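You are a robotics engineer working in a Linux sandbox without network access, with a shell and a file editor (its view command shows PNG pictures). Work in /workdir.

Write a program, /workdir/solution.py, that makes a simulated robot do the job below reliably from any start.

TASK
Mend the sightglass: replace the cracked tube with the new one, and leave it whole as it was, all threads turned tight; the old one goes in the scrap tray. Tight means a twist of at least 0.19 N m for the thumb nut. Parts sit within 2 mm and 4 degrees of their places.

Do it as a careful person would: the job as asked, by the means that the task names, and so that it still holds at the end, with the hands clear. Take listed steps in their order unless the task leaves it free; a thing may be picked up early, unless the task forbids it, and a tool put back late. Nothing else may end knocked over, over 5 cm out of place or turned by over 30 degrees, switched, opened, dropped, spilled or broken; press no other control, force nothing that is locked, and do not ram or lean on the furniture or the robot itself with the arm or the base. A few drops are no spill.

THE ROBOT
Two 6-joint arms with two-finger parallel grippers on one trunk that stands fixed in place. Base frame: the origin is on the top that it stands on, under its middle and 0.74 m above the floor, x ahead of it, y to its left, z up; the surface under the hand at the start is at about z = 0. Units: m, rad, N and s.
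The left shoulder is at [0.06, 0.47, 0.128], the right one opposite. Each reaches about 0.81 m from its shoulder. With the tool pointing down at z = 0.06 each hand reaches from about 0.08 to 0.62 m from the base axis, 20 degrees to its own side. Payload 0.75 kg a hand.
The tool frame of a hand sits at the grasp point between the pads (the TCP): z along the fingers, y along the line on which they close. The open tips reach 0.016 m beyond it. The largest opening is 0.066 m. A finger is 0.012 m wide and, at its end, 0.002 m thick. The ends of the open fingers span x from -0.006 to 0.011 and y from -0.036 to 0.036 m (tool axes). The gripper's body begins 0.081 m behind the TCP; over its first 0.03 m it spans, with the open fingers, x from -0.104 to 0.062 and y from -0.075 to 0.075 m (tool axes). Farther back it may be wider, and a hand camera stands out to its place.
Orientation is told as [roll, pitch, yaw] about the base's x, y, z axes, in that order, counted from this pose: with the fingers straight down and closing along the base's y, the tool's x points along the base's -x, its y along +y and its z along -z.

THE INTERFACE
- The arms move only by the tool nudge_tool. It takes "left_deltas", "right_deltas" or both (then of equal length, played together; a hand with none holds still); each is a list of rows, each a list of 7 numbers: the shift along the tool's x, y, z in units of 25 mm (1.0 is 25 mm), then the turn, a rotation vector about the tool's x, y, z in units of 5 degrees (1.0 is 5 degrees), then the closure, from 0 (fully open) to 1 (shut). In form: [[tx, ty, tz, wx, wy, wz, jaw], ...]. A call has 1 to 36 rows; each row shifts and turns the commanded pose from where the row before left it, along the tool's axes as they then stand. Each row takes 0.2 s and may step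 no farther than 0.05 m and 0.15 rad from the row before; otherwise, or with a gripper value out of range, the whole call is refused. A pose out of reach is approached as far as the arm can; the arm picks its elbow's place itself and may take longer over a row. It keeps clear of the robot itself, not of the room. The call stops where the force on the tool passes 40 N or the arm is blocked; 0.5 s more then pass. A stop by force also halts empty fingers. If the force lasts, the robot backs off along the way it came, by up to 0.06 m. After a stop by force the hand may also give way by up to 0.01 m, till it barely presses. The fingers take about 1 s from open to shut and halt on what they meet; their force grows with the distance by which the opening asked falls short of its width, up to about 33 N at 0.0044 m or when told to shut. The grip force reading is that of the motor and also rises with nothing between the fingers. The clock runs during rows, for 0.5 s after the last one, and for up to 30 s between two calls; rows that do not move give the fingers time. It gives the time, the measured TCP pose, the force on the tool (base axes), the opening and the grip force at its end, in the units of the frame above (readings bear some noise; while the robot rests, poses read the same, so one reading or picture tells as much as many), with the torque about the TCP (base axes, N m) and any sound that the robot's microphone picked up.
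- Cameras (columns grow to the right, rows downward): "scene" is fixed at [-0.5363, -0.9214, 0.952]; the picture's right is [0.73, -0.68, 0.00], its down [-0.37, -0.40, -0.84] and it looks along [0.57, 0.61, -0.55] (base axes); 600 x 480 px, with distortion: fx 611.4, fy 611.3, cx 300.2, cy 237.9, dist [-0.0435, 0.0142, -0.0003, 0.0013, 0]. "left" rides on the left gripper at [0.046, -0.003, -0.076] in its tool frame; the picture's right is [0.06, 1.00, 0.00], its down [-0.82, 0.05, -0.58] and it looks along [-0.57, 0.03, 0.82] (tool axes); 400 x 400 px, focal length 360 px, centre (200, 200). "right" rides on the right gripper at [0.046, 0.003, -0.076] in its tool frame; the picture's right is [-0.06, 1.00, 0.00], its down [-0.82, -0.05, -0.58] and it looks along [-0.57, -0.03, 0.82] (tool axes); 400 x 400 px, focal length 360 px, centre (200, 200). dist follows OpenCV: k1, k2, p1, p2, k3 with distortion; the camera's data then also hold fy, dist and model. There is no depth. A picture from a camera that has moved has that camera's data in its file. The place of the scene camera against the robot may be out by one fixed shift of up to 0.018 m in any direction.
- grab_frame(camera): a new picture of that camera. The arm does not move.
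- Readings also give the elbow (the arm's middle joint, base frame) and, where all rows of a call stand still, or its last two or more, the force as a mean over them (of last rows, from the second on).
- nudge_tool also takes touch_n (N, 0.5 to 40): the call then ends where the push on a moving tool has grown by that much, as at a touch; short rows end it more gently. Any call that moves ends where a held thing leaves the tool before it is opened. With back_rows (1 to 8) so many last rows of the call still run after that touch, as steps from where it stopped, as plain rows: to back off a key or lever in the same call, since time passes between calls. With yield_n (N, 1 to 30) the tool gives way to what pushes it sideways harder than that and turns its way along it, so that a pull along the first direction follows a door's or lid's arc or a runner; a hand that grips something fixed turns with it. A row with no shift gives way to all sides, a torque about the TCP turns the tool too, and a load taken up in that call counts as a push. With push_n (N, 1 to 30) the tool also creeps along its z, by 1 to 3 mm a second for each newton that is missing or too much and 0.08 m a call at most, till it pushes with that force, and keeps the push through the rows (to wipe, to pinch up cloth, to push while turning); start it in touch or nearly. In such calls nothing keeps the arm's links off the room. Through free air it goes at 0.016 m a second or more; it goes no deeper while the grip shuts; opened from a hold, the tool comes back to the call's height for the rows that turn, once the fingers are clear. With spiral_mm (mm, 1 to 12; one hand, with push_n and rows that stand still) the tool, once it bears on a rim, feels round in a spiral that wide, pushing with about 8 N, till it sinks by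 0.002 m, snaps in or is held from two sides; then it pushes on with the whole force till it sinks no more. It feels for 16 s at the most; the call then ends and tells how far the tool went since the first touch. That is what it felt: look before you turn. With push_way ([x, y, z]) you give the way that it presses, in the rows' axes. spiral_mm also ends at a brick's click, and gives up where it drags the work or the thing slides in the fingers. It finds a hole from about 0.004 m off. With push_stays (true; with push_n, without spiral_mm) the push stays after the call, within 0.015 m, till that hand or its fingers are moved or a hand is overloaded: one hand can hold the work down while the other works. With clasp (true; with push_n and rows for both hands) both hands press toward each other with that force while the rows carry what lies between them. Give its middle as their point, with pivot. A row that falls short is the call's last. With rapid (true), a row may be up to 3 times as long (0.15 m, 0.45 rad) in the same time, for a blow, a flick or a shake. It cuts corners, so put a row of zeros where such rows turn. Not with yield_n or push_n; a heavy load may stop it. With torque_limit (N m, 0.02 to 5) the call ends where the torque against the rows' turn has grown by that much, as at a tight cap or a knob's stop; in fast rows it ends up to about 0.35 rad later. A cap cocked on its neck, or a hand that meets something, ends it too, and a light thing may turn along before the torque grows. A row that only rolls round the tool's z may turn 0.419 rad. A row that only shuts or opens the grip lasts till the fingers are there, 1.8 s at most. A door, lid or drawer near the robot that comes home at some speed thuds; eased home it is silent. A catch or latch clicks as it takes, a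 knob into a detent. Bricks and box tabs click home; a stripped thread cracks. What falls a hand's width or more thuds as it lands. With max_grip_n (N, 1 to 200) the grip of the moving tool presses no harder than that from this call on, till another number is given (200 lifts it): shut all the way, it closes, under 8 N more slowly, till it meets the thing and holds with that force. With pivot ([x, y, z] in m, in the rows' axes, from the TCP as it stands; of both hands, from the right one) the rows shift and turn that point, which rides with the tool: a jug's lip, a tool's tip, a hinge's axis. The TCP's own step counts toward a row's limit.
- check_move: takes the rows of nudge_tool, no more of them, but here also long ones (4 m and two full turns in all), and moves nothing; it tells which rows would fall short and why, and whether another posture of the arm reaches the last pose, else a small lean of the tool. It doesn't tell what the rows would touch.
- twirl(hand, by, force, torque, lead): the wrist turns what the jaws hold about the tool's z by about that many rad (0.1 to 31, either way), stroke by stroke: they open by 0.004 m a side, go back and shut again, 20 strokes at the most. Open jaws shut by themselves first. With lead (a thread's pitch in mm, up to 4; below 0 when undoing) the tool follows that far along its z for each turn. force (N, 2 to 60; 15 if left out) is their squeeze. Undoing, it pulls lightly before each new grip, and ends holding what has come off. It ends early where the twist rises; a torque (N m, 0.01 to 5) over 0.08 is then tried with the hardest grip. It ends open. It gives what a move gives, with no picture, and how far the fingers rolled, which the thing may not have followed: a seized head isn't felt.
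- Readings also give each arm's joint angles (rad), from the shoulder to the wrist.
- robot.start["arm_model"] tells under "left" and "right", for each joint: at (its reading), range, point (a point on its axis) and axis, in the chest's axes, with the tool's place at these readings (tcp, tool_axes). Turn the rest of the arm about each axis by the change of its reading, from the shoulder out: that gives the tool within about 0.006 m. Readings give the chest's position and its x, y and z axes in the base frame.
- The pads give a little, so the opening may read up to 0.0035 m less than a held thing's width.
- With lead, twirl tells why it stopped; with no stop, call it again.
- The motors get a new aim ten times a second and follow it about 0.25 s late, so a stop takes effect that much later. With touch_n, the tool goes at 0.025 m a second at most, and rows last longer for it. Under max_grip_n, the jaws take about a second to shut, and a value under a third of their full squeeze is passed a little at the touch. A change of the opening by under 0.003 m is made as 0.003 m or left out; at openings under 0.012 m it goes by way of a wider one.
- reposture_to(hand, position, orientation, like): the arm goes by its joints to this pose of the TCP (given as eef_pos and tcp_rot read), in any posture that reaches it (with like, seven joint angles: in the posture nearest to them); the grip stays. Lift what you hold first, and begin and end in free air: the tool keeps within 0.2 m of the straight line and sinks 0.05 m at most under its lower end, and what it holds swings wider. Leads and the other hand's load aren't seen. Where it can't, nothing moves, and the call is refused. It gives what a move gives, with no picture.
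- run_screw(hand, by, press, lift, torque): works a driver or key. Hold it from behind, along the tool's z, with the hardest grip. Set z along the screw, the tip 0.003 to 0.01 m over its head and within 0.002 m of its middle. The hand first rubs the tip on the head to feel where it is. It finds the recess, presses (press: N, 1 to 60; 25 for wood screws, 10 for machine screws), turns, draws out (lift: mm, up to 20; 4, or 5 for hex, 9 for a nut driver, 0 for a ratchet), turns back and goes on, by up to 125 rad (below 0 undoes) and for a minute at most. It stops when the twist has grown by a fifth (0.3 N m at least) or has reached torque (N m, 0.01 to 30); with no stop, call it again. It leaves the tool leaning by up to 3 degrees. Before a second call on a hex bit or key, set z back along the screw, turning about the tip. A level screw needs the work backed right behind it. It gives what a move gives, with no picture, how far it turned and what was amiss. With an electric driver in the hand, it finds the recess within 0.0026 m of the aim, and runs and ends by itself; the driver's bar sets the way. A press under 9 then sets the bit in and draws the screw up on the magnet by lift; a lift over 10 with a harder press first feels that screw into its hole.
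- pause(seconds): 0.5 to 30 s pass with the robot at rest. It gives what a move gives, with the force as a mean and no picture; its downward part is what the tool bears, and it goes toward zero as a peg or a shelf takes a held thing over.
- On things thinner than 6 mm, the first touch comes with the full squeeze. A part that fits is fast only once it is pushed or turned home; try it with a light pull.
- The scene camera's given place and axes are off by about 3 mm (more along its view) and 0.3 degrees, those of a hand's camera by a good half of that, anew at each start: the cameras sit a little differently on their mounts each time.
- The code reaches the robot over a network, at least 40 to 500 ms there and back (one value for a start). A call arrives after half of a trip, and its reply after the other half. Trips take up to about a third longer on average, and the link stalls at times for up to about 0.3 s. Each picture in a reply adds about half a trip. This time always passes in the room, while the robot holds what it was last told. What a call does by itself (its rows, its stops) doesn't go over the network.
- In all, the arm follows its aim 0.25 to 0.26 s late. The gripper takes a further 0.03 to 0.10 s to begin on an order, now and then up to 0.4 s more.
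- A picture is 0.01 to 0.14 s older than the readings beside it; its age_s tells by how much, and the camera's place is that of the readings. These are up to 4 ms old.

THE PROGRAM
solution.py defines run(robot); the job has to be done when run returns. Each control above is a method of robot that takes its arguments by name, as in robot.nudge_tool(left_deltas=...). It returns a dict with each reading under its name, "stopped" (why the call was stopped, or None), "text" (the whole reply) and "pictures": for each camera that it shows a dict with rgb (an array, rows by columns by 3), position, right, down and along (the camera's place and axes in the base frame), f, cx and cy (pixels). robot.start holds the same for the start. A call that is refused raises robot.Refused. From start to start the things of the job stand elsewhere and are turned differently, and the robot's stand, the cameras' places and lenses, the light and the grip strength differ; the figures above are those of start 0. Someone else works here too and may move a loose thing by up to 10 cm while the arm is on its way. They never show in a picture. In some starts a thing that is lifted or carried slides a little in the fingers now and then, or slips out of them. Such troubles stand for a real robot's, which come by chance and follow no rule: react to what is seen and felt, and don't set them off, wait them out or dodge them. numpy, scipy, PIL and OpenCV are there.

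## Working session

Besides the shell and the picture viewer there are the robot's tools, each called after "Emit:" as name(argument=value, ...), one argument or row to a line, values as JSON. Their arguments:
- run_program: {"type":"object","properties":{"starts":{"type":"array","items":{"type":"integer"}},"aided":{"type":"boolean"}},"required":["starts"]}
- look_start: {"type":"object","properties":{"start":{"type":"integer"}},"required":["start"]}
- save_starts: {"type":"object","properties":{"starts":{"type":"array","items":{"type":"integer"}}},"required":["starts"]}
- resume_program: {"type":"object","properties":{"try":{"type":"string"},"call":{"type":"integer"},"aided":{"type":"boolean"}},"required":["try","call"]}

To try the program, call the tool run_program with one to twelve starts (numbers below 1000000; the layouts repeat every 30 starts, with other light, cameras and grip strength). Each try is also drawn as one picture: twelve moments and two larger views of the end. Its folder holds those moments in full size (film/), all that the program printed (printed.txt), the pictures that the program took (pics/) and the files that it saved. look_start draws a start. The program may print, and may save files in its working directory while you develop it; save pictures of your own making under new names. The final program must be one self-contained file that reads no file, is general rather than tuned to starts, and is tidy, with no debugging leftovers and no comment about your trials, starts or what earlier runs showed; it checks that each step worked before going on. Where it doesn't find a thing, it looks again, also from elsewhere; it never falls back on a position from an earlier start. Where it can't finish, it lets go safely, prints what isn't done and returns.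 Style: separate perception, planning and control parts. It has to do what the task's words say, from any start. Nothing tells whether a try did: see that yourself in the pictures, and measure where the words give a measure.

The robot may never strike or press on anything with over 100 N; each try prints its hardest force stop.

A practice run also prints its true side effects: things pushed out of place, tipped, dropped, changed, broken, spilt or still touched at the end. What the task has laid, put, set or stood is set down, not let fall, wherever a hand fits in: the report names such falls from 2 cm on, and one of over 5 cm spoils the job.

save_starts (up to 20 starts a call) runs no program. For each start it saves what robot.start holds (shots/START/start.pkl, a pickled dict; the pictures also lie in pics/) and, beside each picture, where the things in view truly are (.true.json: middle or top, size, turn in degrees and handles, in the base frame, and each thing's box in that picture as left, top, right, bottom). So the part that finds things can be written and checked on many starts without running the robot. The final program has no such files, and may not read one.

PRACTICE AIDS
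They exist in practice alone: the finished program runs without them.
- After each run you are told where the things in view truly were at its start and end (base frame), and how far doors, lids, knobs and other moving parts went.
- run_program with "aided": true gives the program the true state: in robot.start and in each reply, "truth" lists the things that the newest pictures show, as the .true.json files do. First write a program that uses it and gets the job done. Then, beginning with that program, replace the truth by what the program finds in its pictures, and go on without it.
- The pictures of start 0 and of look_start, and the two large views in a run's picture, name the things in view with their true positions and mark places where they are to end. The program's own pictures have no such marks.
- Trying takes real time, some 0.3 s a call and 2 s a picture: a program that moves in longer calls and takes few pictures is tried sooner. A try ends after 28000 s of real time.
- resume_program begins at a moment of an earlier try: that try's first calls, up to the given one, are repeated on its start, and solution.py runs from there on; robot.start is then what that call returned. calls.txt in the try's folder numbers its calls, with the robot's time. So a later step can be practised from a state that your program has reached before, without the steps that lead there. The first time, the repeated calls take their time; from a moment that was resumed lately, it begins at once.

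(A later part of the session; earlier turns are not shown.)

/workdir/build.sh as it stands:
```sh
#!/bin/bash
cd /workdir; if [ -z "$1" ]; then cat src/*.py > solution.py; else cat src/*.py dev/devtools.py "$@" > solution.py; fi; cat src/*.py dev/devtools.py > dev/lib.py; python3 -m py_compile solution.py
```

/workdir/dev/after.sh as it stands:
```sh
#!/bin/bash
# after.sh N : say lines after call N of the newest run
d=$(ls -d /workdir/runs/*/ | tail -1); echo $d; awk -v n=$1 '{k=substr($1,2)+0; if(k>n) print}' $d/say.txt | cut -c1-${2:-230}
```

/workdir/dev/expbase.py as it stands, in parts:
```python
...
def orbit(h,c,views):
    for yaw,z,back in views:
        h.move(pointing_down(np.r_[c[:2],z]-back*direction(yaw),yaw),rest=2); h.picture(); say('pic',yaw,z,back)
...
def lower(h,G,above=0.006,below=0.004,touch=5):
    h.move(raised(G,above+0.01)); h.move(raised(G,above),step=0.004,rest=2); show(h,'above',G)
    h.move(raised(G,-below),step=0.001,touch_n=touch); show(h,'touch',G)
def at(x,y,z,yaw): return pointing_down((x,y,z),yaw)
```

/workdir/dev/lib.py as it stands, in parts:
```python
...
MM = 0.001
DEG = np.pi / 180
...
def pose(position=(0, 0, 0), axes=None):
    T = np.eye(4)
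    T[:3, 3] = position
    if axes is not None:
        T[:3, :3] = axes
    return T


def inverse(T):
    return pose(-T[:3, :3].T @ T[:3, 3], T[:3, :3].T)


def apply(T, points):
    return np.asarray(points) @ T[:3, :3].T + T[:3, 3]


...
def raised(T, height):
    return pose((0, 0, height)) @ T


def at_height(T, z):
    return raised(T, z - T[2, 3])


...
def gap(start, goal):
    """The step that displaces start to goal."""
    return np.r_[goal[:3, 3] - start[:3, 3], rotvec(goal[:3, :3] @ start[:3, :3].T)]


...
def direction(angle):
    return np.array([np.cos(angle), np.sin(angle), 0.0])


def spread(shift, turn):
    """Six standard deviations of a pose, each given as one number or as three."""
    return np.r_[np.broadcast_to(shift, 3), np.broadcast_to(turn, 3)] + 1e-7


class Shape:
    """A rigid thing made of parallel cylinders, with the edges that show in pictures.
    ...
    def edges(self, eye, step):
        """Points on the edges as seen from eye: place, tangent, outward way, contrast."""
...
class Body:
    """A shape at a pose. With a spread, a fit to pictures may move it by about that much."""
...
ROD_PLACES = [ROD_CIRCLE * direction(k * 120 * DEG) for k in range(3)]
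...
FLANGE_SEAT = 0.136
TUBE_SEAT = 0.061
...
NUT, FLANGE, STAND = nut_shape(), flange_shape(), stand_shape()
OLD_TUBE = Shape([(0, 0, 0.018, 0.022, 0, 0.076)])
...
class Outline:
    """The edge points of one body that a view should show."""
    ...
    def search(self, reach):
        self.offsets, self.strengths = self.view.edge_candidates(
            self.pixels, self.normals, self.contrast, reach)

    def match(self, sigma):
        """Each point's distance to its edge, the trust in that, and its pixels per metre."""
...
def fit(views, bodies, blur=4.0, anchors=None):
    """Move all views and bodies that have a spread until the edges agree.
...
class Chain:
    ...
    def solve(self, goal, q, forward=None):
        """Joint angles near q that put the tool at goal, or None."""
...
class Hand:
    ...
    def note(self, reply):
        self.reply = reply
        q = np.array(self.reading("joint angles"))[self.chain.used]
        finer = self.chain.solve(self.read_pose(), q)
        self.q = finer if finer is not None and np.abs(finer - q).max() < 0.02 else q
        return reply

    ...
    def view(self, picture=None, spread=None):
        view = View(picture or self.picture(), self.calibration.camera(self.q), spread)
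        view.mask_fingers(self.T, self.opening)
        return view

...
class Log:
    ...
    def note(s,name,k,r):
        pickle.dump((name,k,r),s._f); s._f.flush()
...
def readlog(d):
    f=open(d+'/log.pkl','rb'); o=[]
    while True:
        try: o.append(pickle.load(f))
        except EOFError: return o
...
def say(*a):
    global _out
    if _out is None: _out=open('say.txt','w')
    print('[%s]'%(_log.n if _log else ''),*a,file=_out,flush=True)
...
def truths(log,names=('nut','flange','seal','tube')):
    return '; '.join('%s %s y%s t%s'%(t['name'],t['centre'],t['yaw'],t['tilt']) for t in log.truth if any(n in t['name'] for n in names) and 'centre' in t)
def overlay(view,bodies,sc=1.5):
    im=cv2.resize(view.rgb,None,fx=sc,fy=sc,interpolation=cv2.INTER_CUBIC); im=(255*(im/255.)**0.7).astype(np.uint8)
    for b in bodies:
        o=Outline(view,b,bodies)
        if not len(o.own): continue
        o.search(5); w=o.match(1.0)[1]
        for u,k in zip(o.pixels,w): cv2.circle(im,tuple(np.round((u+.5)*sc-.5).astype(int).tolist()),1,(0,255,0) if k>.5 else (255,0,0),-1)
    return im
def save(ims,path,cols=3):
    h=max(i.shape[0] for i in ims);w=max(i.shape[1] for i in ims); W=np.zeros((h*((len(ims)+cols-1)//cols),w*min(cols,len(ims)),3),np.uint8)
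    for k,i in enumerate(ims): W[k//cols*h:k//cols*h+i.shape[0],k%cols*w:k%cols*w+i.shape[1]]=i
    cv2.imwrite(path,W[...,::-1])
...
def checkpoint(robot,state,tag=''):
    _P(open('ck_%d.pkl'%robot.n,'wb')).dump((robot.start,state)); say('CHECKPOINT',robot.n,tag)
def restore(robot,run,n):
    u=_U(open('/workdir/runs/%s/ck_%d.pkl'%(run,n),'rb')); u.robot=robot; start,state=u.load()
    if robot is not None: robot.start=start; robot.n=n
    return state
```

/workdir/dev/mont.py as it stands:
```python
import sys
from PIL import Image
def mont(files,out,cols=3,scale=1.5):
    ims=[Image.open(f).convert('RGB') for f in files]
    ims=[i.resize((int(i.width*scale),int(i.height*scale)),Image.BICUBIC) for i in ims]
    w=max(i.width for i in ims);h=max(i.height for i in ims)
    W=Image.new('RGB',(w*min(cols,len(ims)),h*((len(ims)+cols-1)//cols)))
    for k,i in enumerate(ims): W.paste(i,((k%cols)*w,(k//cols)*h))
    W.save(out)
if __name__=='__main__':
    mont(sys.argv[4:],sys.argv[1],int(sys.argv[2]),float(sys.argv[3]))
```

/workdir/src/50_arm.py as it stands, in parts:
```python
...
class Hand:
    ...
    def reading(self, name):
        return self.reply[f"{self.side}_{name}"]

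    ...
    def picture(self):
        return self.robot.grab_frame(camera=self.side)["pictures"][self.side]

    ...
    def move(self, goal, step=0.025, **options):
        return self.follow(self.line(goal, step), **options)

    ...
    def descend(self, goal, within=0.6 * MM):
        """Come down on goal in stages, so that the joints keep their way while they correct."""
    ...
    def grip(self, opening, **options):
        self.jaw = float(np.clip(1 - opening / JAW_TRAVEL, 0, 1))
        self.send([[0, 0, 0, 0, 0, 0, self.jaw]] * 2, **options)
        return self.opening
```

```bash
cd /workdir; cat > dev/exp6.py <<'EOF'
def run(robot):
    global _log
    robot=_log=Log(robot); st=restore(robot,'020_start2',240); h,S,T0=st['h'],st['S'],st['T0']
    def tr(): return truths(robot,['seal','cracked']).replace('rubber ','').replace('cracked ','')
    def rep(tag,T0): say(tag,gap(T0,h.T)*1e3,h.opening,h.reading('contact_force'),(h.reply['stopped'] or '')[:20],tr())
    h.move(at_height(h.T,0.21)); Q=at(0.275,0.27,T0[2,3]-0.129,-1.57); h.move(at_height(Q,0.21)); h.picture(); lower(h,Q); h.grip(0.022); h.move(raised(h.T,0.03),step=0.01); h.grip(0.066); h.picture(); rep('parked',Q)
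    h.move(at_height(h.T,0.22))
    orbit(h,S[:3,3],((-0.6,.22,.035),(-2.1,.2,.03)))
    G=at(*S[:2,3],0.136,-2.094); h.grip(0.056); h.move(raised(G,0.035)); h.descend(G); h.picture(); rep('down',G); h.grip(0); T0=h.T; rep('grip',G); h.picture()
    checkpoint(robot,dict(h=h,S=S,T0=T0))
    for z in (3,6,9,12,16):
        h.move(raised(T0,z*MM),step=0.001,rest=2); rep('up',T0)
    h.picture(); checkpoint(robot,dict(h=h,S=S,T0=T0))
    for dx,dy in ((0,0),(1,0),(0,1),(-1,0),(0,-1),(2,0),(0,2),(-2,0),(0,-2)):
        P=pose((dx*MM,dy*MM,0))@T0
        h.move(raised(P,0.022)); h.descend(raised(P,0.012),0.4*MM); rep('over %d %d'%(dx,dy),T0)
        h.move(raised(P,-0.002),step=0.001,touch_n=6); rep('  touch',T0)
        h.move(raised(T0,0.013),step=0.002); rep('  out',T0)
EOF
./build.sh dev/expbase.py dev/exp6.py
```

```text
(no output)
```

Emit:
resume_program(
  try="020_start2",
  call=240,
  aided=true,
)

```text
start 2: the program ran to its end; ended at 613 s after 103 calls; force stops 0; side effects: sg tube old is still touched; picture: runs/021_start2/film.png
truly, at the start (base frame, m): new tube middle [0.177, 0.252, 0.038], turned 138.0 degrees; top flange middle [0.17, 0.11, 0.152], turned -90.0 degrees; thumb nut middle [0.214, 0.11, 0.164], turned -90.0 degrees; thumb nut middle [0.148, 0.148, 0.164], turned -90.0 degrees; thumb nut middle [0.148, 0.072, 0.164], turned -90.0 degrees; cracked tube middle [0.17, 0.11, 0.099], turned -90.0 degrees; scrap tray top [0.119, -0.193, 0.004], turned -103.0 degrees; leaflet middle [0.454, 0.189, 0.133], turned -87.0 degrees
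truly, at the end (base frame, m): rubber seal middle [0.169, 0.111, 0.064], turned -91.0 degrees; new tube middle [0.177, 0.252, 0.038], turned 138.0 degrees; top flange middle [0.246, 0.375, 0.017], turned -149.0 degrees; thumb nut middle [0.058, 0.253, 0.018], turned -150.0 degrees; thumb nut middle [0.066, 0.302, 0.018], turned -142.0 degrees; thumb nut middle [0.106, 0.331, 0.018], turned -139.0 degrees; cracked tube middle [0.168, 0.112, 0.108], turned -92.0 degrees; scrap tray top [0.119, -0.193, 0.004], turned -103.0 degrees; leaflet middle [0.454, 0.189, 0.133], turned -87.0 degrees; can bell middle [-0.1, 0.09, 0.015], turned -77.0 degrees; scrap tray middle [0.119, -0.193, 0.02], turned -103.0 degrees
```

```bash
cd /workdir; dev/after.sh 240 260 | sed 's/y-9[0-9].0//g; s/seal \[0.2[0-9]*, 0.2[0-9]*, 0.00[0-9]*\][^;]*;//'
```

```text
/workdir/runs/021_start2/
[245] above t 468.4 p [274.76 270.44  25.09] yaw -89.9 tilt 0.1 miss [-0.24  0.44  5.18 -0.1   0.07  0.05] w 0.007 g 32.9 F [1.7, -1.2, 5.1] T [0.12, 0.19, 0.04]  
[246] touch t 470.4 p [275.14 270.28  20.59] yaw -89.9 tilt 0.1 miss [ 0.14  0.28  0.68 -0.08  0.06  0.07] w 0.007 g 32.9 F [0.9, -2.6, 6.8] T [0.27, 0.1, -0.01] stopped in row 7 (left hand): the force on the tool changed by as much as was asked; the commanded
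[250] parked [  2.21  -1.95  36.92 -12.64 -11.57   2.1 ] 0.0661 [3.8, -2.6, -3.9]  
[253] pic -0.6 0.22 0.035
[255] pic -2.1 0.2 0.03
[264] down [-0.45  0.34 -0.77  2.    1.36  0.34] 0.056 [0.9, -0.1, -6.3]  
[265] grip [-0.75 -0.15  0.03  1.12  1.83  0.26] 0.0427 [0.5, -0.8, -0.6]  
[266] CHECKPOINT 266 
[267] up [-0.31  0.41  1.51  2.25  0.04 -0.22] 0.0427 [0.3, -0.8, -1.0]  
[268] up [ 0.14  0.82  5.22  5.73  0.64 -0.72] 0.0427 [0.7, -1.3, -7.0]  
[269] up [-0.17  1.44  9.88 -2.6  -0.67  4.08] 0.0427 [0.4, -0.4, -5.3]  
[270] up [ 0.4  -0.54 14.08 -5.53 -1.36 -1.34] 0.0427 [-2.2, 9.1, -4.1]  
[271] up [ 0.19 -0.43 14.99 -1.11 -1.32 -3.59] 0.0427 [-1.5, 7.9, -4.3]  
[272] CHECKPOINT 272 
[279] over 0 0 [-0.1   0.14 11.54  3.33  3.11 -3.38] 0.0427 [0.6, -1.7, -7.2]  
[280]   touch [-0.19  0.05 11.21  2.14  0.35 -1.28] 0.0427 [0.1, 3.7, -2.0] stopped in row 2 (le 
[281]   out [-0.62  1.75 12.26 12.4   3.1  -1.66] 0.0427 [0.0, 0.3, -4.1]  
[289] over 1 0 [ 1.3   0.52 11.01  3.08 -0.11  3.72] 0.0427 [-1.5, 9.2, -4.1]  
[290]   touch [ 1.08  1.19  1.98 -1.01 -1.71 -0.14] 0.0427 [0.1, 3.5, -1.9] stopped in row 13 (l 
[291]   out [ 0.19  2.53 10.55 15.8   1.28 -5.53] 0.0427 [0.4, 0.4, -6.9]  
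[298] over 0 1 [-0.09  0.85 12.38 -2.82 -0.52 -1.21] 0.0427 [2.2, -6.8, -3.0]  
[299]   touch [-0.89  0.81 -0.41 -4.25  0.95 -6.8 ] 0.0427 [0.0, 1.9, -2.9] stopped in row 15 (l 
[300]   out [ 0.67  2.6  10.49 17.79  4.9   3.4 ] 0.0427 [-0.6, 2.6, -6.9]  
[305] over -1 0 [-0.89  0.36 12.31 -0.65  1.76 -4.31] 0.0427 [-2.2, 9.6, -3.6]  
[306]   touch [-1.89  1.12  0.   -1.34  1.79 -2.92] 0.0427 [0.8, 2.4, -3.7] stopped in row 15 (l 
[307]   out [-0.62  2.13 11.39 17.89  4.88  2.3 ] 0.0427 [-1.2, 4.6, -5.2]  
[310] over 0 -1 [-0.1  -0.94 12.21  1.83 -0.55  1.6 ] 0.0427 [2.2, -10.1, 1.9]  
[311]   touch [ 0.55 -1.77  5.14  7.69 -0.28  2.15] 0.0427 [-1.8, 2.0, -2.6] stopped in row 12 (l 
[312]   out [-0.61  1.49  7.34 20.91  8.85  0.63] 0.0427 [0.1, -0.9, -6.6]  
[319] over 2 0 [ 2.19  0.3  11.11  1.06  0.86  0.75] 0.0427 [0.5, 1.5, -5.6]  
[320]   touch [ 1.13  1.66  4.64  2.84  4.28 -0.59] 0.0427 [-1.5, 5.9, -4.0] stopped in row 9 (le 
[321]   out [ 0.67  1.39 10.68 10.42  6.27 -1.48] 0.0427 [-0.2, 1.6, -5.7]  
[325] over 0 2 [ 0.1   1.93 11.99 -1.93  1.26  0.81] 0.0427 [-0.1, -0.6, 3.5]  
[326]   touch [-1.39  1.71 -0.19  1.    1.75  1.04] 0.0427 [-0.2, 1.6, -3.4] stopped in row 14 (l 
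[327]   out [-0.53  2.81 10.8  18.69  6.68  1.36] 0.0427 [-1.1, 2.6, -5.3]  
[335] over -2 0 [-3.16 -0.28 11.49  0.75 -1.12  0.77] 0.0427 [-1.3, -0.6, -5.4]  
[336]   touch [-2.66 -0.79 11.78 -2.91 -1.54 -0.16] 0.0427 [0.0, -0.3, -0.9] stopped in row 1 (le 
[337]   out [ 0.81  0.15 11.77 -1.85 -3.25  0.82] 0.0427 [-1.1, 1.8, -4.0]  
[341] over 0 -2 [ 0.   -2.26 10.86  4.86  3.51  0.58] 0.0427 [1.8, -0.1, 2.8]  
[342]   touch [-1.22 -1.69 -0.02 10.01  4.05  1.63] 0.0427 [-1.5, 4.0, -2.7] stopped in row 11 (l 
[343]   out [-1.69  0.85  8.89 18.89  4.33  0.52] 0.0427 [-0.2, -3.2, -5.2]  
```

```bash
cd /workdir; dev/after.sh 250 400 | sed 's/y-9[0-9].0//g; s/stopped in row//; s/0.0427//' | grep -v pic | cut -c1-190 | head -8; cd runs/021_start2; ls pics/*.png | wc -l;  python3 /workdir/dev/mont.py /tmp/m.png 4 1.0 $(ls pics/*left.png | tail -7)
```

```text
/workdir/runs/021_start2/
[264] down [-0.45  0.34 -0.77  2.    1.36  0.34] 0.056 [0.9, -0.1, -6.3]  
[265] grip [-0.75 -0.15  0.03  1.12  1.83  0.26]  [0.5, -0.8, -0.6]  
[266] CHECKPOINT 266 
[267] up [-0.31  0.41  1.51  2.25  0.04 -0.22]  [0.3, -0.8, -1.0]  
[268] up [ 0.14  0.82  5.22  5.73  0.64 -0.72]  [0.7, -1.3, -7.0]  
[269] up [-0.17  1.44  9.88 -2.6  -0.67  4.08]  [0.4, -0.4, -5.3]  
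[270] up [ 0.4  -0.54 14.08 -5.53 -1.36 -1.34]  [-2.2, 9.1, -4.1]  
8
```

View /tmp/m.png

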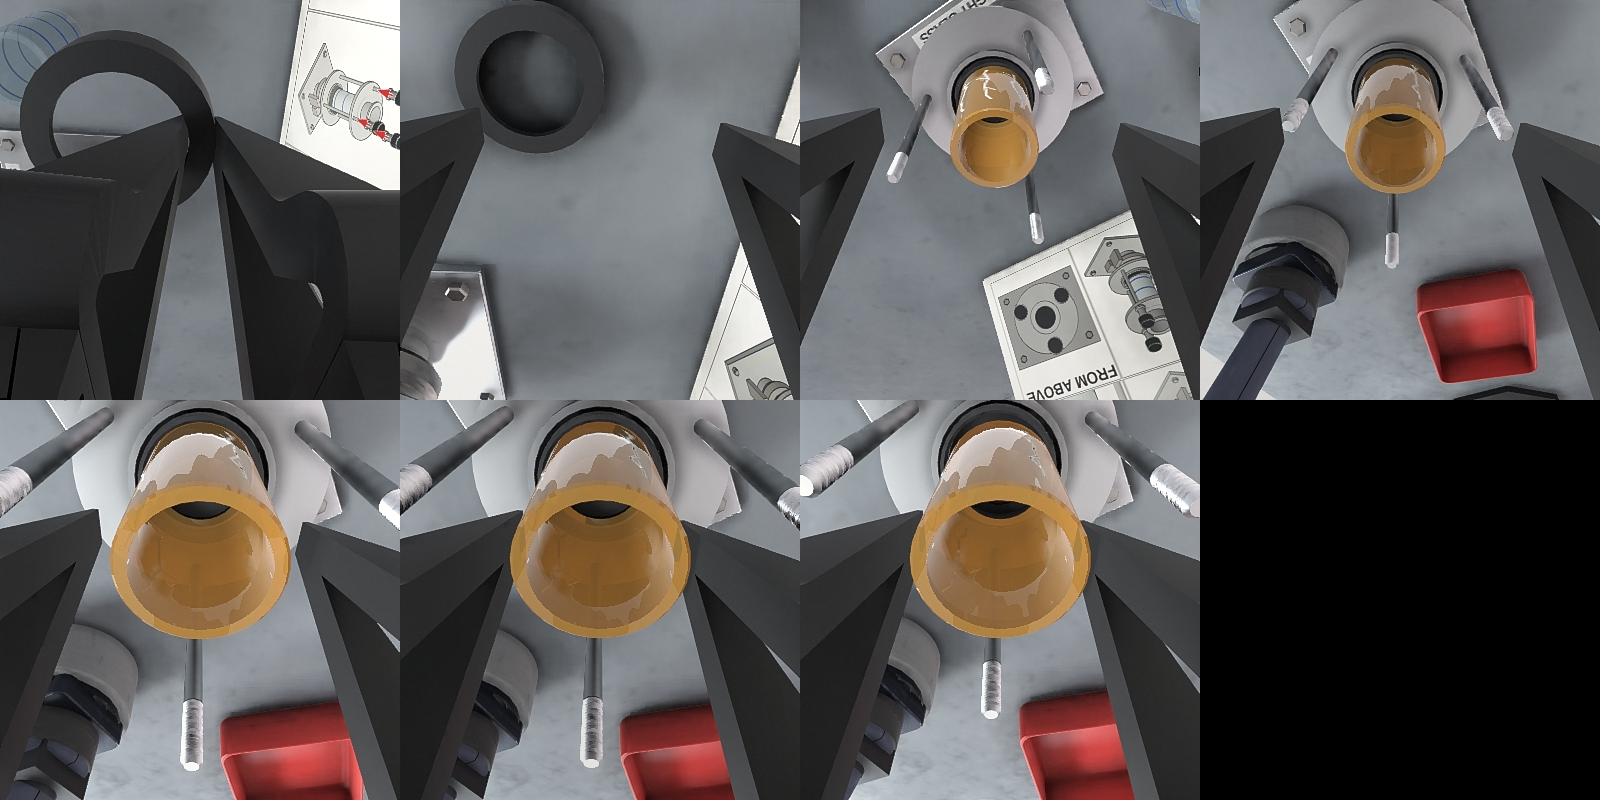

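```bash
cd /workdir; cat > /tmp/a.py <<'EOF'
import sys,pickle; sys.path.insert(0,'dev')
from lib import *
L=readlog('runs/021_start2')
for k in (0,1,10,12,15,30): print(k,L[k][0],[ (t['name'],t.get('centre')) for t in L[k][2].get('truth',[('none')] and [])], 'truth' in L[k][2])
EOF
python3 /tmp/a.py; grep -c . runs/021_start2/say.txt; sed -n 5,7p runs/021_start2/say.txt
```

```text
0 start [('rubber seal', [0.17, 0.111, 0.064]), ('new tube', [0.177, 0.252, 0.038]), ('rubber seal', [0.17, 0.111, 0.148]), ('top flange', [0.246, 0.375, 0.017]), ('thumb nut', [0.058, 0.253, 0.018]), ('thumb nut', [0.066, 0.302, 0.018]), ('thumb nut', [0.106, 0.331, 0.018]), ('cracked tube', [0.17, 0.111, 0.099]), ('scrap tray', None), ('leaflet', [0.454, 0.189, 0.133]), ('can bell', [-0.1, 0.09, 0.015]), ('scrap tray', [0.119, -0.193, 0.02])] True
1 nudge_tool [('rubber seal', [0.17, 0.111, 0.064]), ('new tube', [0.177, 0.252, 0.038]), ('rubber seal', [0.17, 0.112, 0.196]), ('top flange', [0.246, 0.375, 0.017]), ('thumb nut', [0.058, 0.253, 0.018]), ('thumb nut', [0.066, 0.302, 0.018]), ('thumb nut', [0.106, 0.331, 0.018]), ('cracked tube', [0.17, 0.111, 0.099]), ('scrap tray', None), ('leaflet', [0.454, 0.189, 0.133]), ('can bell', [-0.1, 0.09, 0.015]), ('scrap tray', [0.119, -0.193, 0.02])] True
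10 grab_frame [] True
12 nudge_tool [] True
15 grab_frame [] True
30 nudge_tool [] True
41
[255] pic -2.1 0.2 0.03
[264] down [-0.45  0.34 -0.77  2.    1.36  0.34] 0.056 [0.9, -0.1, -6.3]  
[265] grip [-0.75 -0.15  0.03  1.12  1.83  0.26] 0.0427 [0.5, -0.8, -0.6]  
```

```bash
cd /workdir; cat > dev/off.py <<'EOF'
import sys; sys.path.insert(0,'/workdir/dev')
from lib import *
def views_of(h,run,lo=0,hi=10**9,side='left'):
    L=readlog('/workdir/runs/'+run); out={}
    for k,(n,a,r) in enumerate(L):
        if f'{side}_eef_pos' in r: h.note(r)
        if n=='grab_frame' and lo<=k<=hi and side in r['pictures']:
            v=h.view(r['pictures'][side],spread(0.002,0.5*DEG)); v.tool=h.T; v.opening=h.opening; out[k]=v
    return out
def dims(items,build,D,free,sigmas=(4,2.5,1.5,1,1)):
    """items: (view,[(name,T)]) ; build(D)->{name:Shape}"""
    D=dict(D)
    for s in sigmas:
        sh=build(D); J=[];R=[];W=[]
        shs=[build({**D,k:D[k]+1e-7}) for k in free]
        for v,bl in items:
            B=[Body(sh[n],T) for n,T in bl]
            if v.spread is not None and s<=2.5: fit([v],B,1.0)
            for b,(n,T) in zip(B,bl):
                o=Outline(v,b,B)
                if not len(o.own): continue
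                o.search(int(3*s)+2); miss,trust,slope,pts=o.match(s)
                eye=apply(inverse(T),v.T[:3,3]); step=np.clip(5.0*np.linalg.norm(T[:3,3]-v.T[:3,3])/v.focal[0],0.8*MM,8*MM)
                own=b.shape.edges(eye,step)[0]; idx=[np.abs(own-p).sum(1).argmin() for p in o.own]
                cols=[]
                for s2 in shs:
                    e=s2[n].edges(eye,step)[0]
                    cols.append((((e-own)[idx]/1e-7)@T[:3,:3].T*slope).sum(1) if len(e)==len(own) else 0*miss)
                J.append(np.array(cols).T);R.append(miss);W.append(trust)
        J,R,W=map(np.concatenate,(J,R,W)); H=J.T@(J*W[:,None])+np.eye(len(free))*1e5
        d=np.linalg.solve(H,J.T@(W*R))
        for k,x in zip(free,d): D[k]+=x
    print({k:round(D[k]*1e3,2) for k in free},'sd',np.sqrt(np.diag(np.linalg.inv(H)))*1e3,'rms',np.sqrt((W*R*R).sum()/W.sum()),W.mean())
    return D
EOF
cat > /tmp/a.py <<'EOF'
import sys; sys.path.insert(0,'dev')
from off import *
st=restore(None,'019_start2',224); h,S=st['h'],st['S']
V=views_of(h,'013_start2'); V2=views_of(h,'021_start2'); print(list(V),list(V2))
def build(D):
    rods=Shape([(x,y,0,D['rr'],.0594,D['rz']) for x,y,_ in [D['rc']*direction(k*120*DEG) for k in range(3)]],[(x,y,D['rr'],D['rz'],0) for x,y,_ in [D['rc']*direction(k*120*DEG) for k in range(3)]],[(x,y,D['rr'],.062,D['rz']-.001,0) for x,y,_ in [D['rc']*direction(k*120*DEG) for k in range(3)]])
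    collar=Shape([(0,0,D['ci'],D['co'],.0594,D['cz'])],[(0,0,D['ci'],D['cz'],1),(0,0,D['co'],D['cz'],0)])
    seal=Shape([(0,0,D['si'],D['so'],.008,D['sz']),(0,0,.0225,D['so'],0,.008)],[(0,0,D['so'],D['sz'],0),(0,0,D['si'],D['sz'],0),(0,0,D['so'],D['sb'],1)],[(0,0,D['so'],0.001,.01,1)])
    tube=Shape([(0,0,D['ti'],D['to'],0,D['tz'])],[(0,0,D['to'],D['tz'],0),(0,0,D['ti'],D['tz'],0)],[(0,0,D['to'],.01,.075,0)])
    holes=Shape([],[(x,y,D['hr'],.011,1) for x,y,_ in ROD_PLACES])
    return dict(stand=STAND+rods+collar,seal=seal,tube=tube,flange=FLANGE+holes,tubeo=OLD_TUBE,fl=FLANGE)
D=dict(rr=.0025,rz=.159,rc=.044,ci=.027,co=.0298,cz=.064,si=.018,so=.025,sz=.011,sb=0.,ti=.018,to=.022,tz=.076,hr=.003)
items=[(V[k],[('stand',S),('fl',raised(S,FLANGE_SEAT)),('tubeo',raised(S,TUBE_SEAT))]) for k in (164,166,168)]
items+=[(V[k],[('stand',S),('seal',raised(S,.129)),('tubeo',raised(S,TUBE_SEAT))]) for k in (203,205,207,209,211,224)]
items+=[(V[k],[('stand',S)]) for k in (249,251,264,273,277)]
items+=[(V2[k],[('stand',S),('tube',raised(S,TUBE_SEAT))]) for k in list(V2)[2:5]]
D=dims(items,build,D,['rr','rz','rc','ci','co','cz','si','so','sz','sb','ti','to','tz'])
D=dims(items,build,D,['rr','rz','rc','ci','co','cz','si','so','sz','sb','ti','to','tz'],(1.5,1,1))
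sh=build(D)
save([overlay(v,[Body(sh[n],T) for n,T in bl],1.0) for v,bl in [items[k] for k in (1,3,6,8,9,11,14,16)]],'/tmp/m.png',4)
EOF
python3 /tmp/a.py
```

```text
[2, 4, 6, 8, 10, 12, 55, 61, 64, 92, 98, 101, 151, 157, 160, 164, 166, 168, 179, 181, 183, 185, 187, 189, 195, 198, 200, 203, 205, 207, 209, 211, 224, 227, 229, 231, 233, 235, 237, 243, 246, 249, 251, 264, 267, 269, 271, 273, 275, 277] [3, 10, 13, 15, 24, 26, 32]
{'rr': np.float64(2.69), 'rz': np.float64(160.15), 'rc': np.float64(44.16), 'ci': np.float64(27.49), 'co': np.float64(30.39), 'cz': np.float64(63.51), 'si': np.float64(17.86), 'so': np.float64(24.98), 'sz': np.float64(10.79), 'sb': np.float64(0.27), 'ti': np.float64(18.37), 'to': np.float64(22.08), 'tz': np.float64(74.65)} sd [0.01 0.05 0.01 0.03 0.03 0.1  0.03 0.02 0.04 0.17 0.03 0.03 0.06] rms 0.6364650721566372 0.754050253388931
{'rr': np.float64(2.9), 'rz': np.float64(159.96), 'rc': np.float64(44.16), 'ci': np.float64(27.5), 'co': np.float64(30.4), 'cz': np.float64(63.91), 'si': np.float64(17.9), 'so': np.float64(25.02), 'sz': np.float64(11.02), 'sb': np.float64(0.51), 'ti': np.float64(18.3), 'to': np.float64(22.09), 'tz': np.float64(74.76)} sd [0.01 0.05 0.01 0.03 0.03 0.1  0.03 0.02 0.04 0.17 0.03 0.03 0.06] rms 0.5330481289243568 0.7661959094169373
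```

View /tmp/m.png

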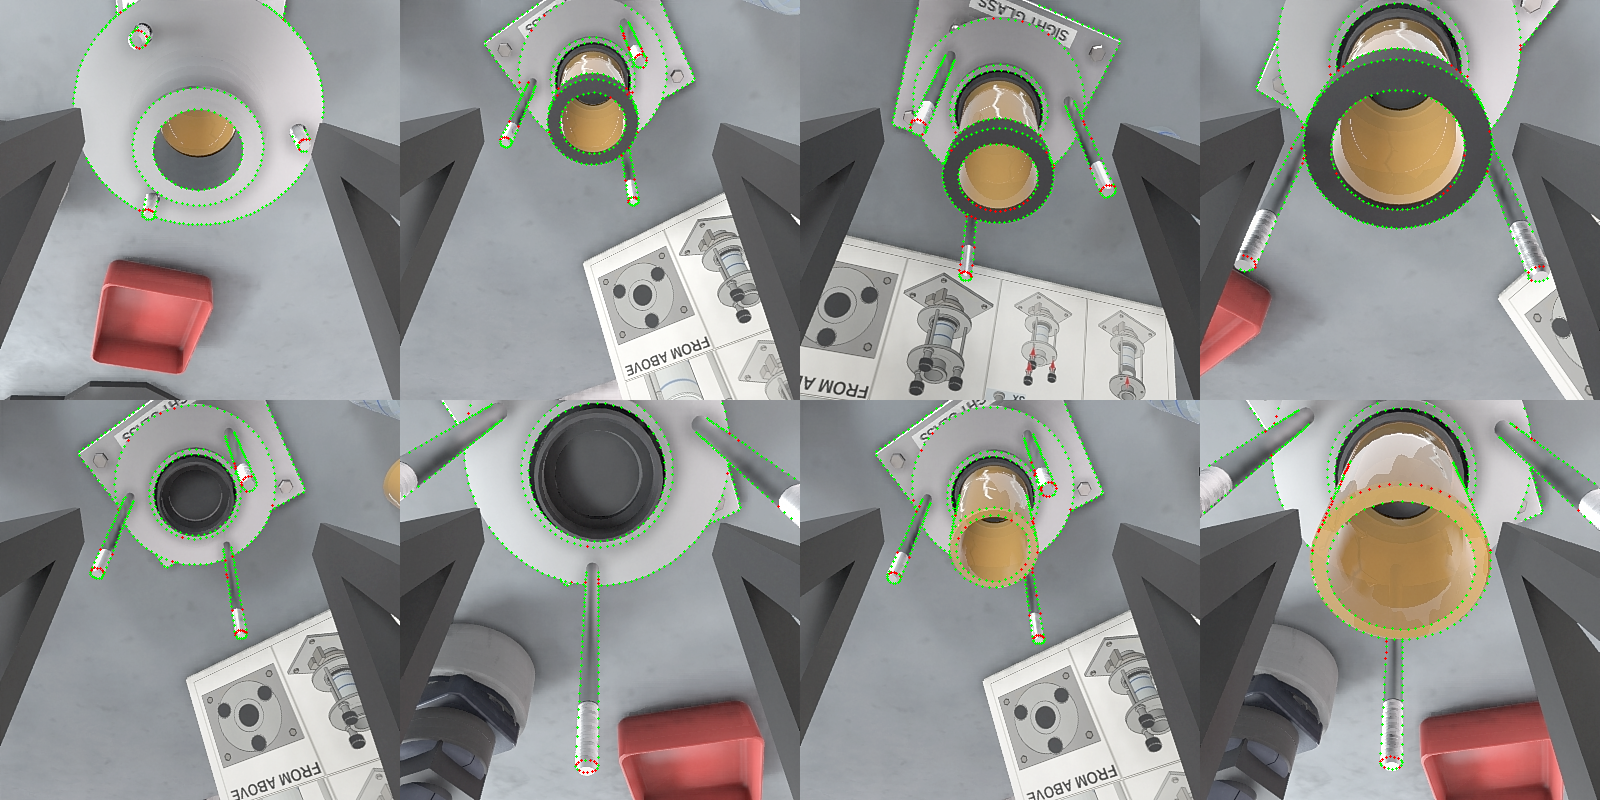

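```bash
cd /workdir && ls . src dev runs && wc -l src/*.py && cat src/10_geometry.py src/20_parts.py
```

```text
.:
__pycache__
build.sh
dev
pics
runs
shots
solution.py
src
start0
tools_list.py

dev:
after.sh
b1.pkl
base.py
bundle.py
devtools.py
exp1.py
exp2.py
exp3.py
exp4.py
exp5.py
exp6.py
expbase.py
lib.py
mode.sh
model0.py
mont.py
off.py
plot.py
pre224.py
t1.py
t2.py
t3.py
t4.py
t5.py
vis0.py

runs:
002_start1
004_start0
005_start0
005_start16
005_start2
006_start0
006_start16
006_start2
007_start2
008_start2
009_start0
009_start2
010_start2
011_start2
012_start2
013_start2
014_start2
015_start2
016_start2
017_start2
018_start2
019_start2
020_start2
021_start2

src:
10_geometry.py
20_parts.py
30_perception.py
50_arm.py
  161 src/10_geometry.py
   53 src/20_parts.py
  237 src/30_perception.py
  263 src/50_arm.py
  714 total
import cv2
import numpy as np
from scipy import ndimage
from scipy.spatial.transform import Rotation

# --------------------------------------------------------------------------------------
# Geometry
# --------------------------------------------------------------------------------------

MM = 0.001
DEG = np.pi / 180
FINGERS_DOWN = np.diag([-1.0, 1.0, -1.0])


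def rot(vector):
    return cv2.Rodrigues(np.asarray(vector, float))[0]


def rotvec(matrix):
    return Rotation.from_matrix(matrix).as_rotvec()


def pose(position=(0, 0, 0), axes=None):
    T = np.eye(4)
    T[:3, 3] = position
    if axes is not None:
        T[:3, :3] = axes
    return T


def inverse(T):
    return pose(-T[:3, :3].T @ T[:3, 3], T[:3, :3].T)


def apply(T, points):
    return np.asarray(points) @ T[:3, :3].T + T[:3, 3]


def orthonormal(matrix):
    u, _, v = np.linalg.svd(np.asarray(matrix, float))
    return u @ v


def upright(x, y, z=0.0, yaw=0.0):
    return pose((x, y, z), rot((0, 0, yaw)))


def pointing_down(position, yaw):
    return pose(position, rot((0, 0, yaw)) @ FINGERS_DOWN)


def raised(T, height):
    return pose((0, 0, height)) @ T


def at_height(T, z):
    return raised(T, z - T[2, 3])


def displaced(T, step):
    """T shifted by step[:3] and turned about its own origin by step[3:], in outer axes."""
    return pose(T[:3, 3] + step[:3], rot(step[3:]) @ T[:3, :3])


def gap(start, goal):
    """The step that displaces start to goal."""
    return np.r_[goal[:3, 3] - start[:3, 3], rotvec(goal[:3, :3] @ start[:3, :3].T)]


def heading(T):
    """Turn about the vertical, for parts and for a hand that points down alike."""
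    return np.arctan2(-T[0, 1], T[1, 1])


def tilt(T):
    return np.arccos(min(1.0, abs(T[2, 2])))


def wrapped(angle, period=2 * np.pi):
    return (angle + period / 2) % period - period / 2


def direction(angle):
    return np.array([np.cos(angle), np.sin(angle), 0.0])


def spread(shift, turn):
    """Six standard deviations of a pose, each given as one number or as three."""
    return np.r_[np.broadcast_to(shift, 3), np.broadcast_to(turn, 3)] + 1e-7


class Shape:
    """A rigid thing made of parallel cylinders, with the edges that show in pictures.

    solids   (x, y, inner radius, outer radius, bottom, top): these hide what lies behind
    circles  (x, y, radius, z, contrast)
    walls    (x, y, radius, bottom, top, contrast): the two outlines of a cylinder
    lines    (from, to, contrast)
    contrast is +1 where the outside is brighter, -1 where it is darker, 0 for either.
    """

    def __init__(self, solids=(), circles=(), walls=(), lines=()):
        self.solids, self.circles = list(solids), list(circles)
        self.walls, self.lines = list(walls), list(lines)

    def __add__(self, other):
        return Shape(self.solids + other.solids, self.circles + other.circles,
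                     self.walls + other.walls, self.lines + other.lines)

    def edges(self, eye, step):
        """Points on the edges as seen from eye: place, tangent, outward way, contrast."""
        runs = [(np.zeros((0, 3)), 0, 0, 0)]
        for x, y, r, z, contrast in self.circles:
            a = np.linspace(0, 2 * np.pi, max(16, int(2 * np.pi * r / step)), endpoint=False)
            out = np.c_[np.cos(a), np.sin(a), 0 * a]
            runs.append((out * r + (x, y, z), np.cross((0, 0, 1), out), out, contrast))
        for x, y, r, z0, z1, contrast in self.walls:
            dx, dy = eye[0] - x, eye[1] - y
            half = np.arccos(r / max(np.hypot(dx, dy), r))
            n = max(2, int((z1 - z0) / step))
            rise = np.outer(z0 + (z1 - z0) * (np.arange(n) + 0.5) / n, (0, 0, 1))
            for side in (half, -half):
                out = direction(np.arctan2(dy, dx) + side)
                runs.append((rise + out * r + (x, y, 0), (0, 0, 1), out, contrast))
        for a, b, contrast in self.lines:
            way = np.subtract(b, a)
            n = max(2, int(np.linalg.norm(way) / step))
            along = way / np.linalg.norm(way)
            runs.append((a + np.outer((np.arange(n) + 0.5) / n, way), along,
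                         np.cross(along, (0, 0, 1)), contrast))
        points, tangents, outward = (
            np.concatenate([np.broadcast_to(run[k], run[0].shape) for run in runs])
            for k in range(3))
        return points, tangents, outward, np.concatenate([np.full(len(r[0]), r[3]) for r in runs])

    def hides(self, points, eye, skin=0.3 * MM):
        """Which points lie behind this thing, as seen from eye."""
        ray = eye - points
        rise = np.where(abs(ray[:, 2]) < 1e-9, 1e-9, ray[:, 2])
        run = (ray[:, :2] ** 2).sum(1) + 1e-12
        hidden = np.zeros(len(points), bool)
        for x, y, inner, outer, z0, z1 in self.solids:
            a, b = (z0 + skin - points[:, 2]) / rise, (z1 - skin - points[:, 2]) / rise
            first, last = np.clip(np.minimum(a, b), 0, 1), np.clip(np.maximum(a, b), 0, 1)
            origin = points[:, :2] - (x, y)
            closest = np.clip(-(origin * ray[:, :2]).sum(1) / run, first, last)
            near, enter, leave = (np.hypot(*(origin + ray[:, :2] * t[:, None]).T)
                                  for t in (closest, first, last))
            in_wall = np.maximum(enter, leave) > inner + skin * (inner > 0)
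            hidden |= (last > first) & (near < outer - skin) & in_wall
        return hidden


class Body:
    """A shape at a pose. With a spread, a fit to pictures may move it by about that much."""

    def __init__(self, shape, T, spread=None):
        self.shape, self.T, self.spread = shape, T, spread
        self.support = 0.0
        self.points = 0
        self.information = None


# --------------------------------------------------------------------------------------
# The parts. Each has its origin in the middle of its foot.
# --------------------------------------------------------------------------------------

ROD_CIRCLE = 0.044
ROD_PLACES = [ROD_CIRCLE * direction(k * 120 * DEG) for k in range(3)]
NUT_SEAT, NUT_HEIGHT, NUT_RADIUS = 0.146, 0.036, 0.0124
FLANGE_SEAT = 0.136
TUBE_SEAT = 0.061


def nut_shape():
    r, neck, top = NUT_RADIUS, 0.0235, NUT_HEIGHT
    return Shape([(0, 0, 0, r, neck, top), (0, 0, 0, 0.0068, 0, neck), (0, 0, 0, 0.009, 0, 0.003)],
                 [(0, 0, r, top, 1), (0, 0, r, neck, 1), (0, 0, 0.009, 0.001, 0)],
                 [(0, 0, r, neck, top, 1), (0, 0, 0.0068, 0.003, neck, 0)])


def flange_shape():
    bore, lip, rim = 0.0173, 0.0252, 0.0539
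    return Shape([(0, 0, bore, rim, 0.005, 0.011), (0, 0, bore, 0.0193, 0.011, 0.030),
                  (0, 0, bore, lip, 0.030, 0.0337)],
                 [(0, 0, rim, 0.011, 0), (0, 0, rim, 0.005, 0), (0, 0, lip, 0.0337, 0),
                  (0, 0, bore, 0.0337, 1)])


def stand_shape():
    rim = 0.0539
    corners = [(x * 0.0601, y * 0.0697, 0.006) for x, y in ((1, 1), (-1, 1), (-1, -1), (1, -1))]
    return Shape([(0, 0, 0, rim, 0.0535, 0.0594), (0, 0, 0, 0.02, 0, 0.0535)],
                 [(0, 0, rim, 0.0594, 0)], [],
                 [(corners[k - 1], corners[k], 0) for k in range(4)])


NUT, FLANGE, STAND = nut_shape(), flange_shape(), stand_shape()
OLD_TUBE = Shape([(0, 0, 0.018, 0.022, 0, 0.076)])

# The outline of one finger as its camera sees it, in tool axes, from its gripping face.
FINGER = np.array([[17.3, 23.8, -30.0], [8.2, 3.1, 16.5], [8.2, 0.0, 16.5],
                   [-1.5, 0.0, 16.5], [-21.7, 5.7, -40.0]]) * MM
FINGER_TIP = 0.0165
JAW_TRAVEL = 0.066


def finger_outlines(opening):
    return [FINGER * (1, side, 1) + (0, side * opening / 2, 0) for side in (-1, 1)]


def fingers_shape(opening):
    return Shape(lines=[(outline[k], outline[k + 1], 0)
                        for outline in finger_outlines(opening) for k in (0, 2, 3)])
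```

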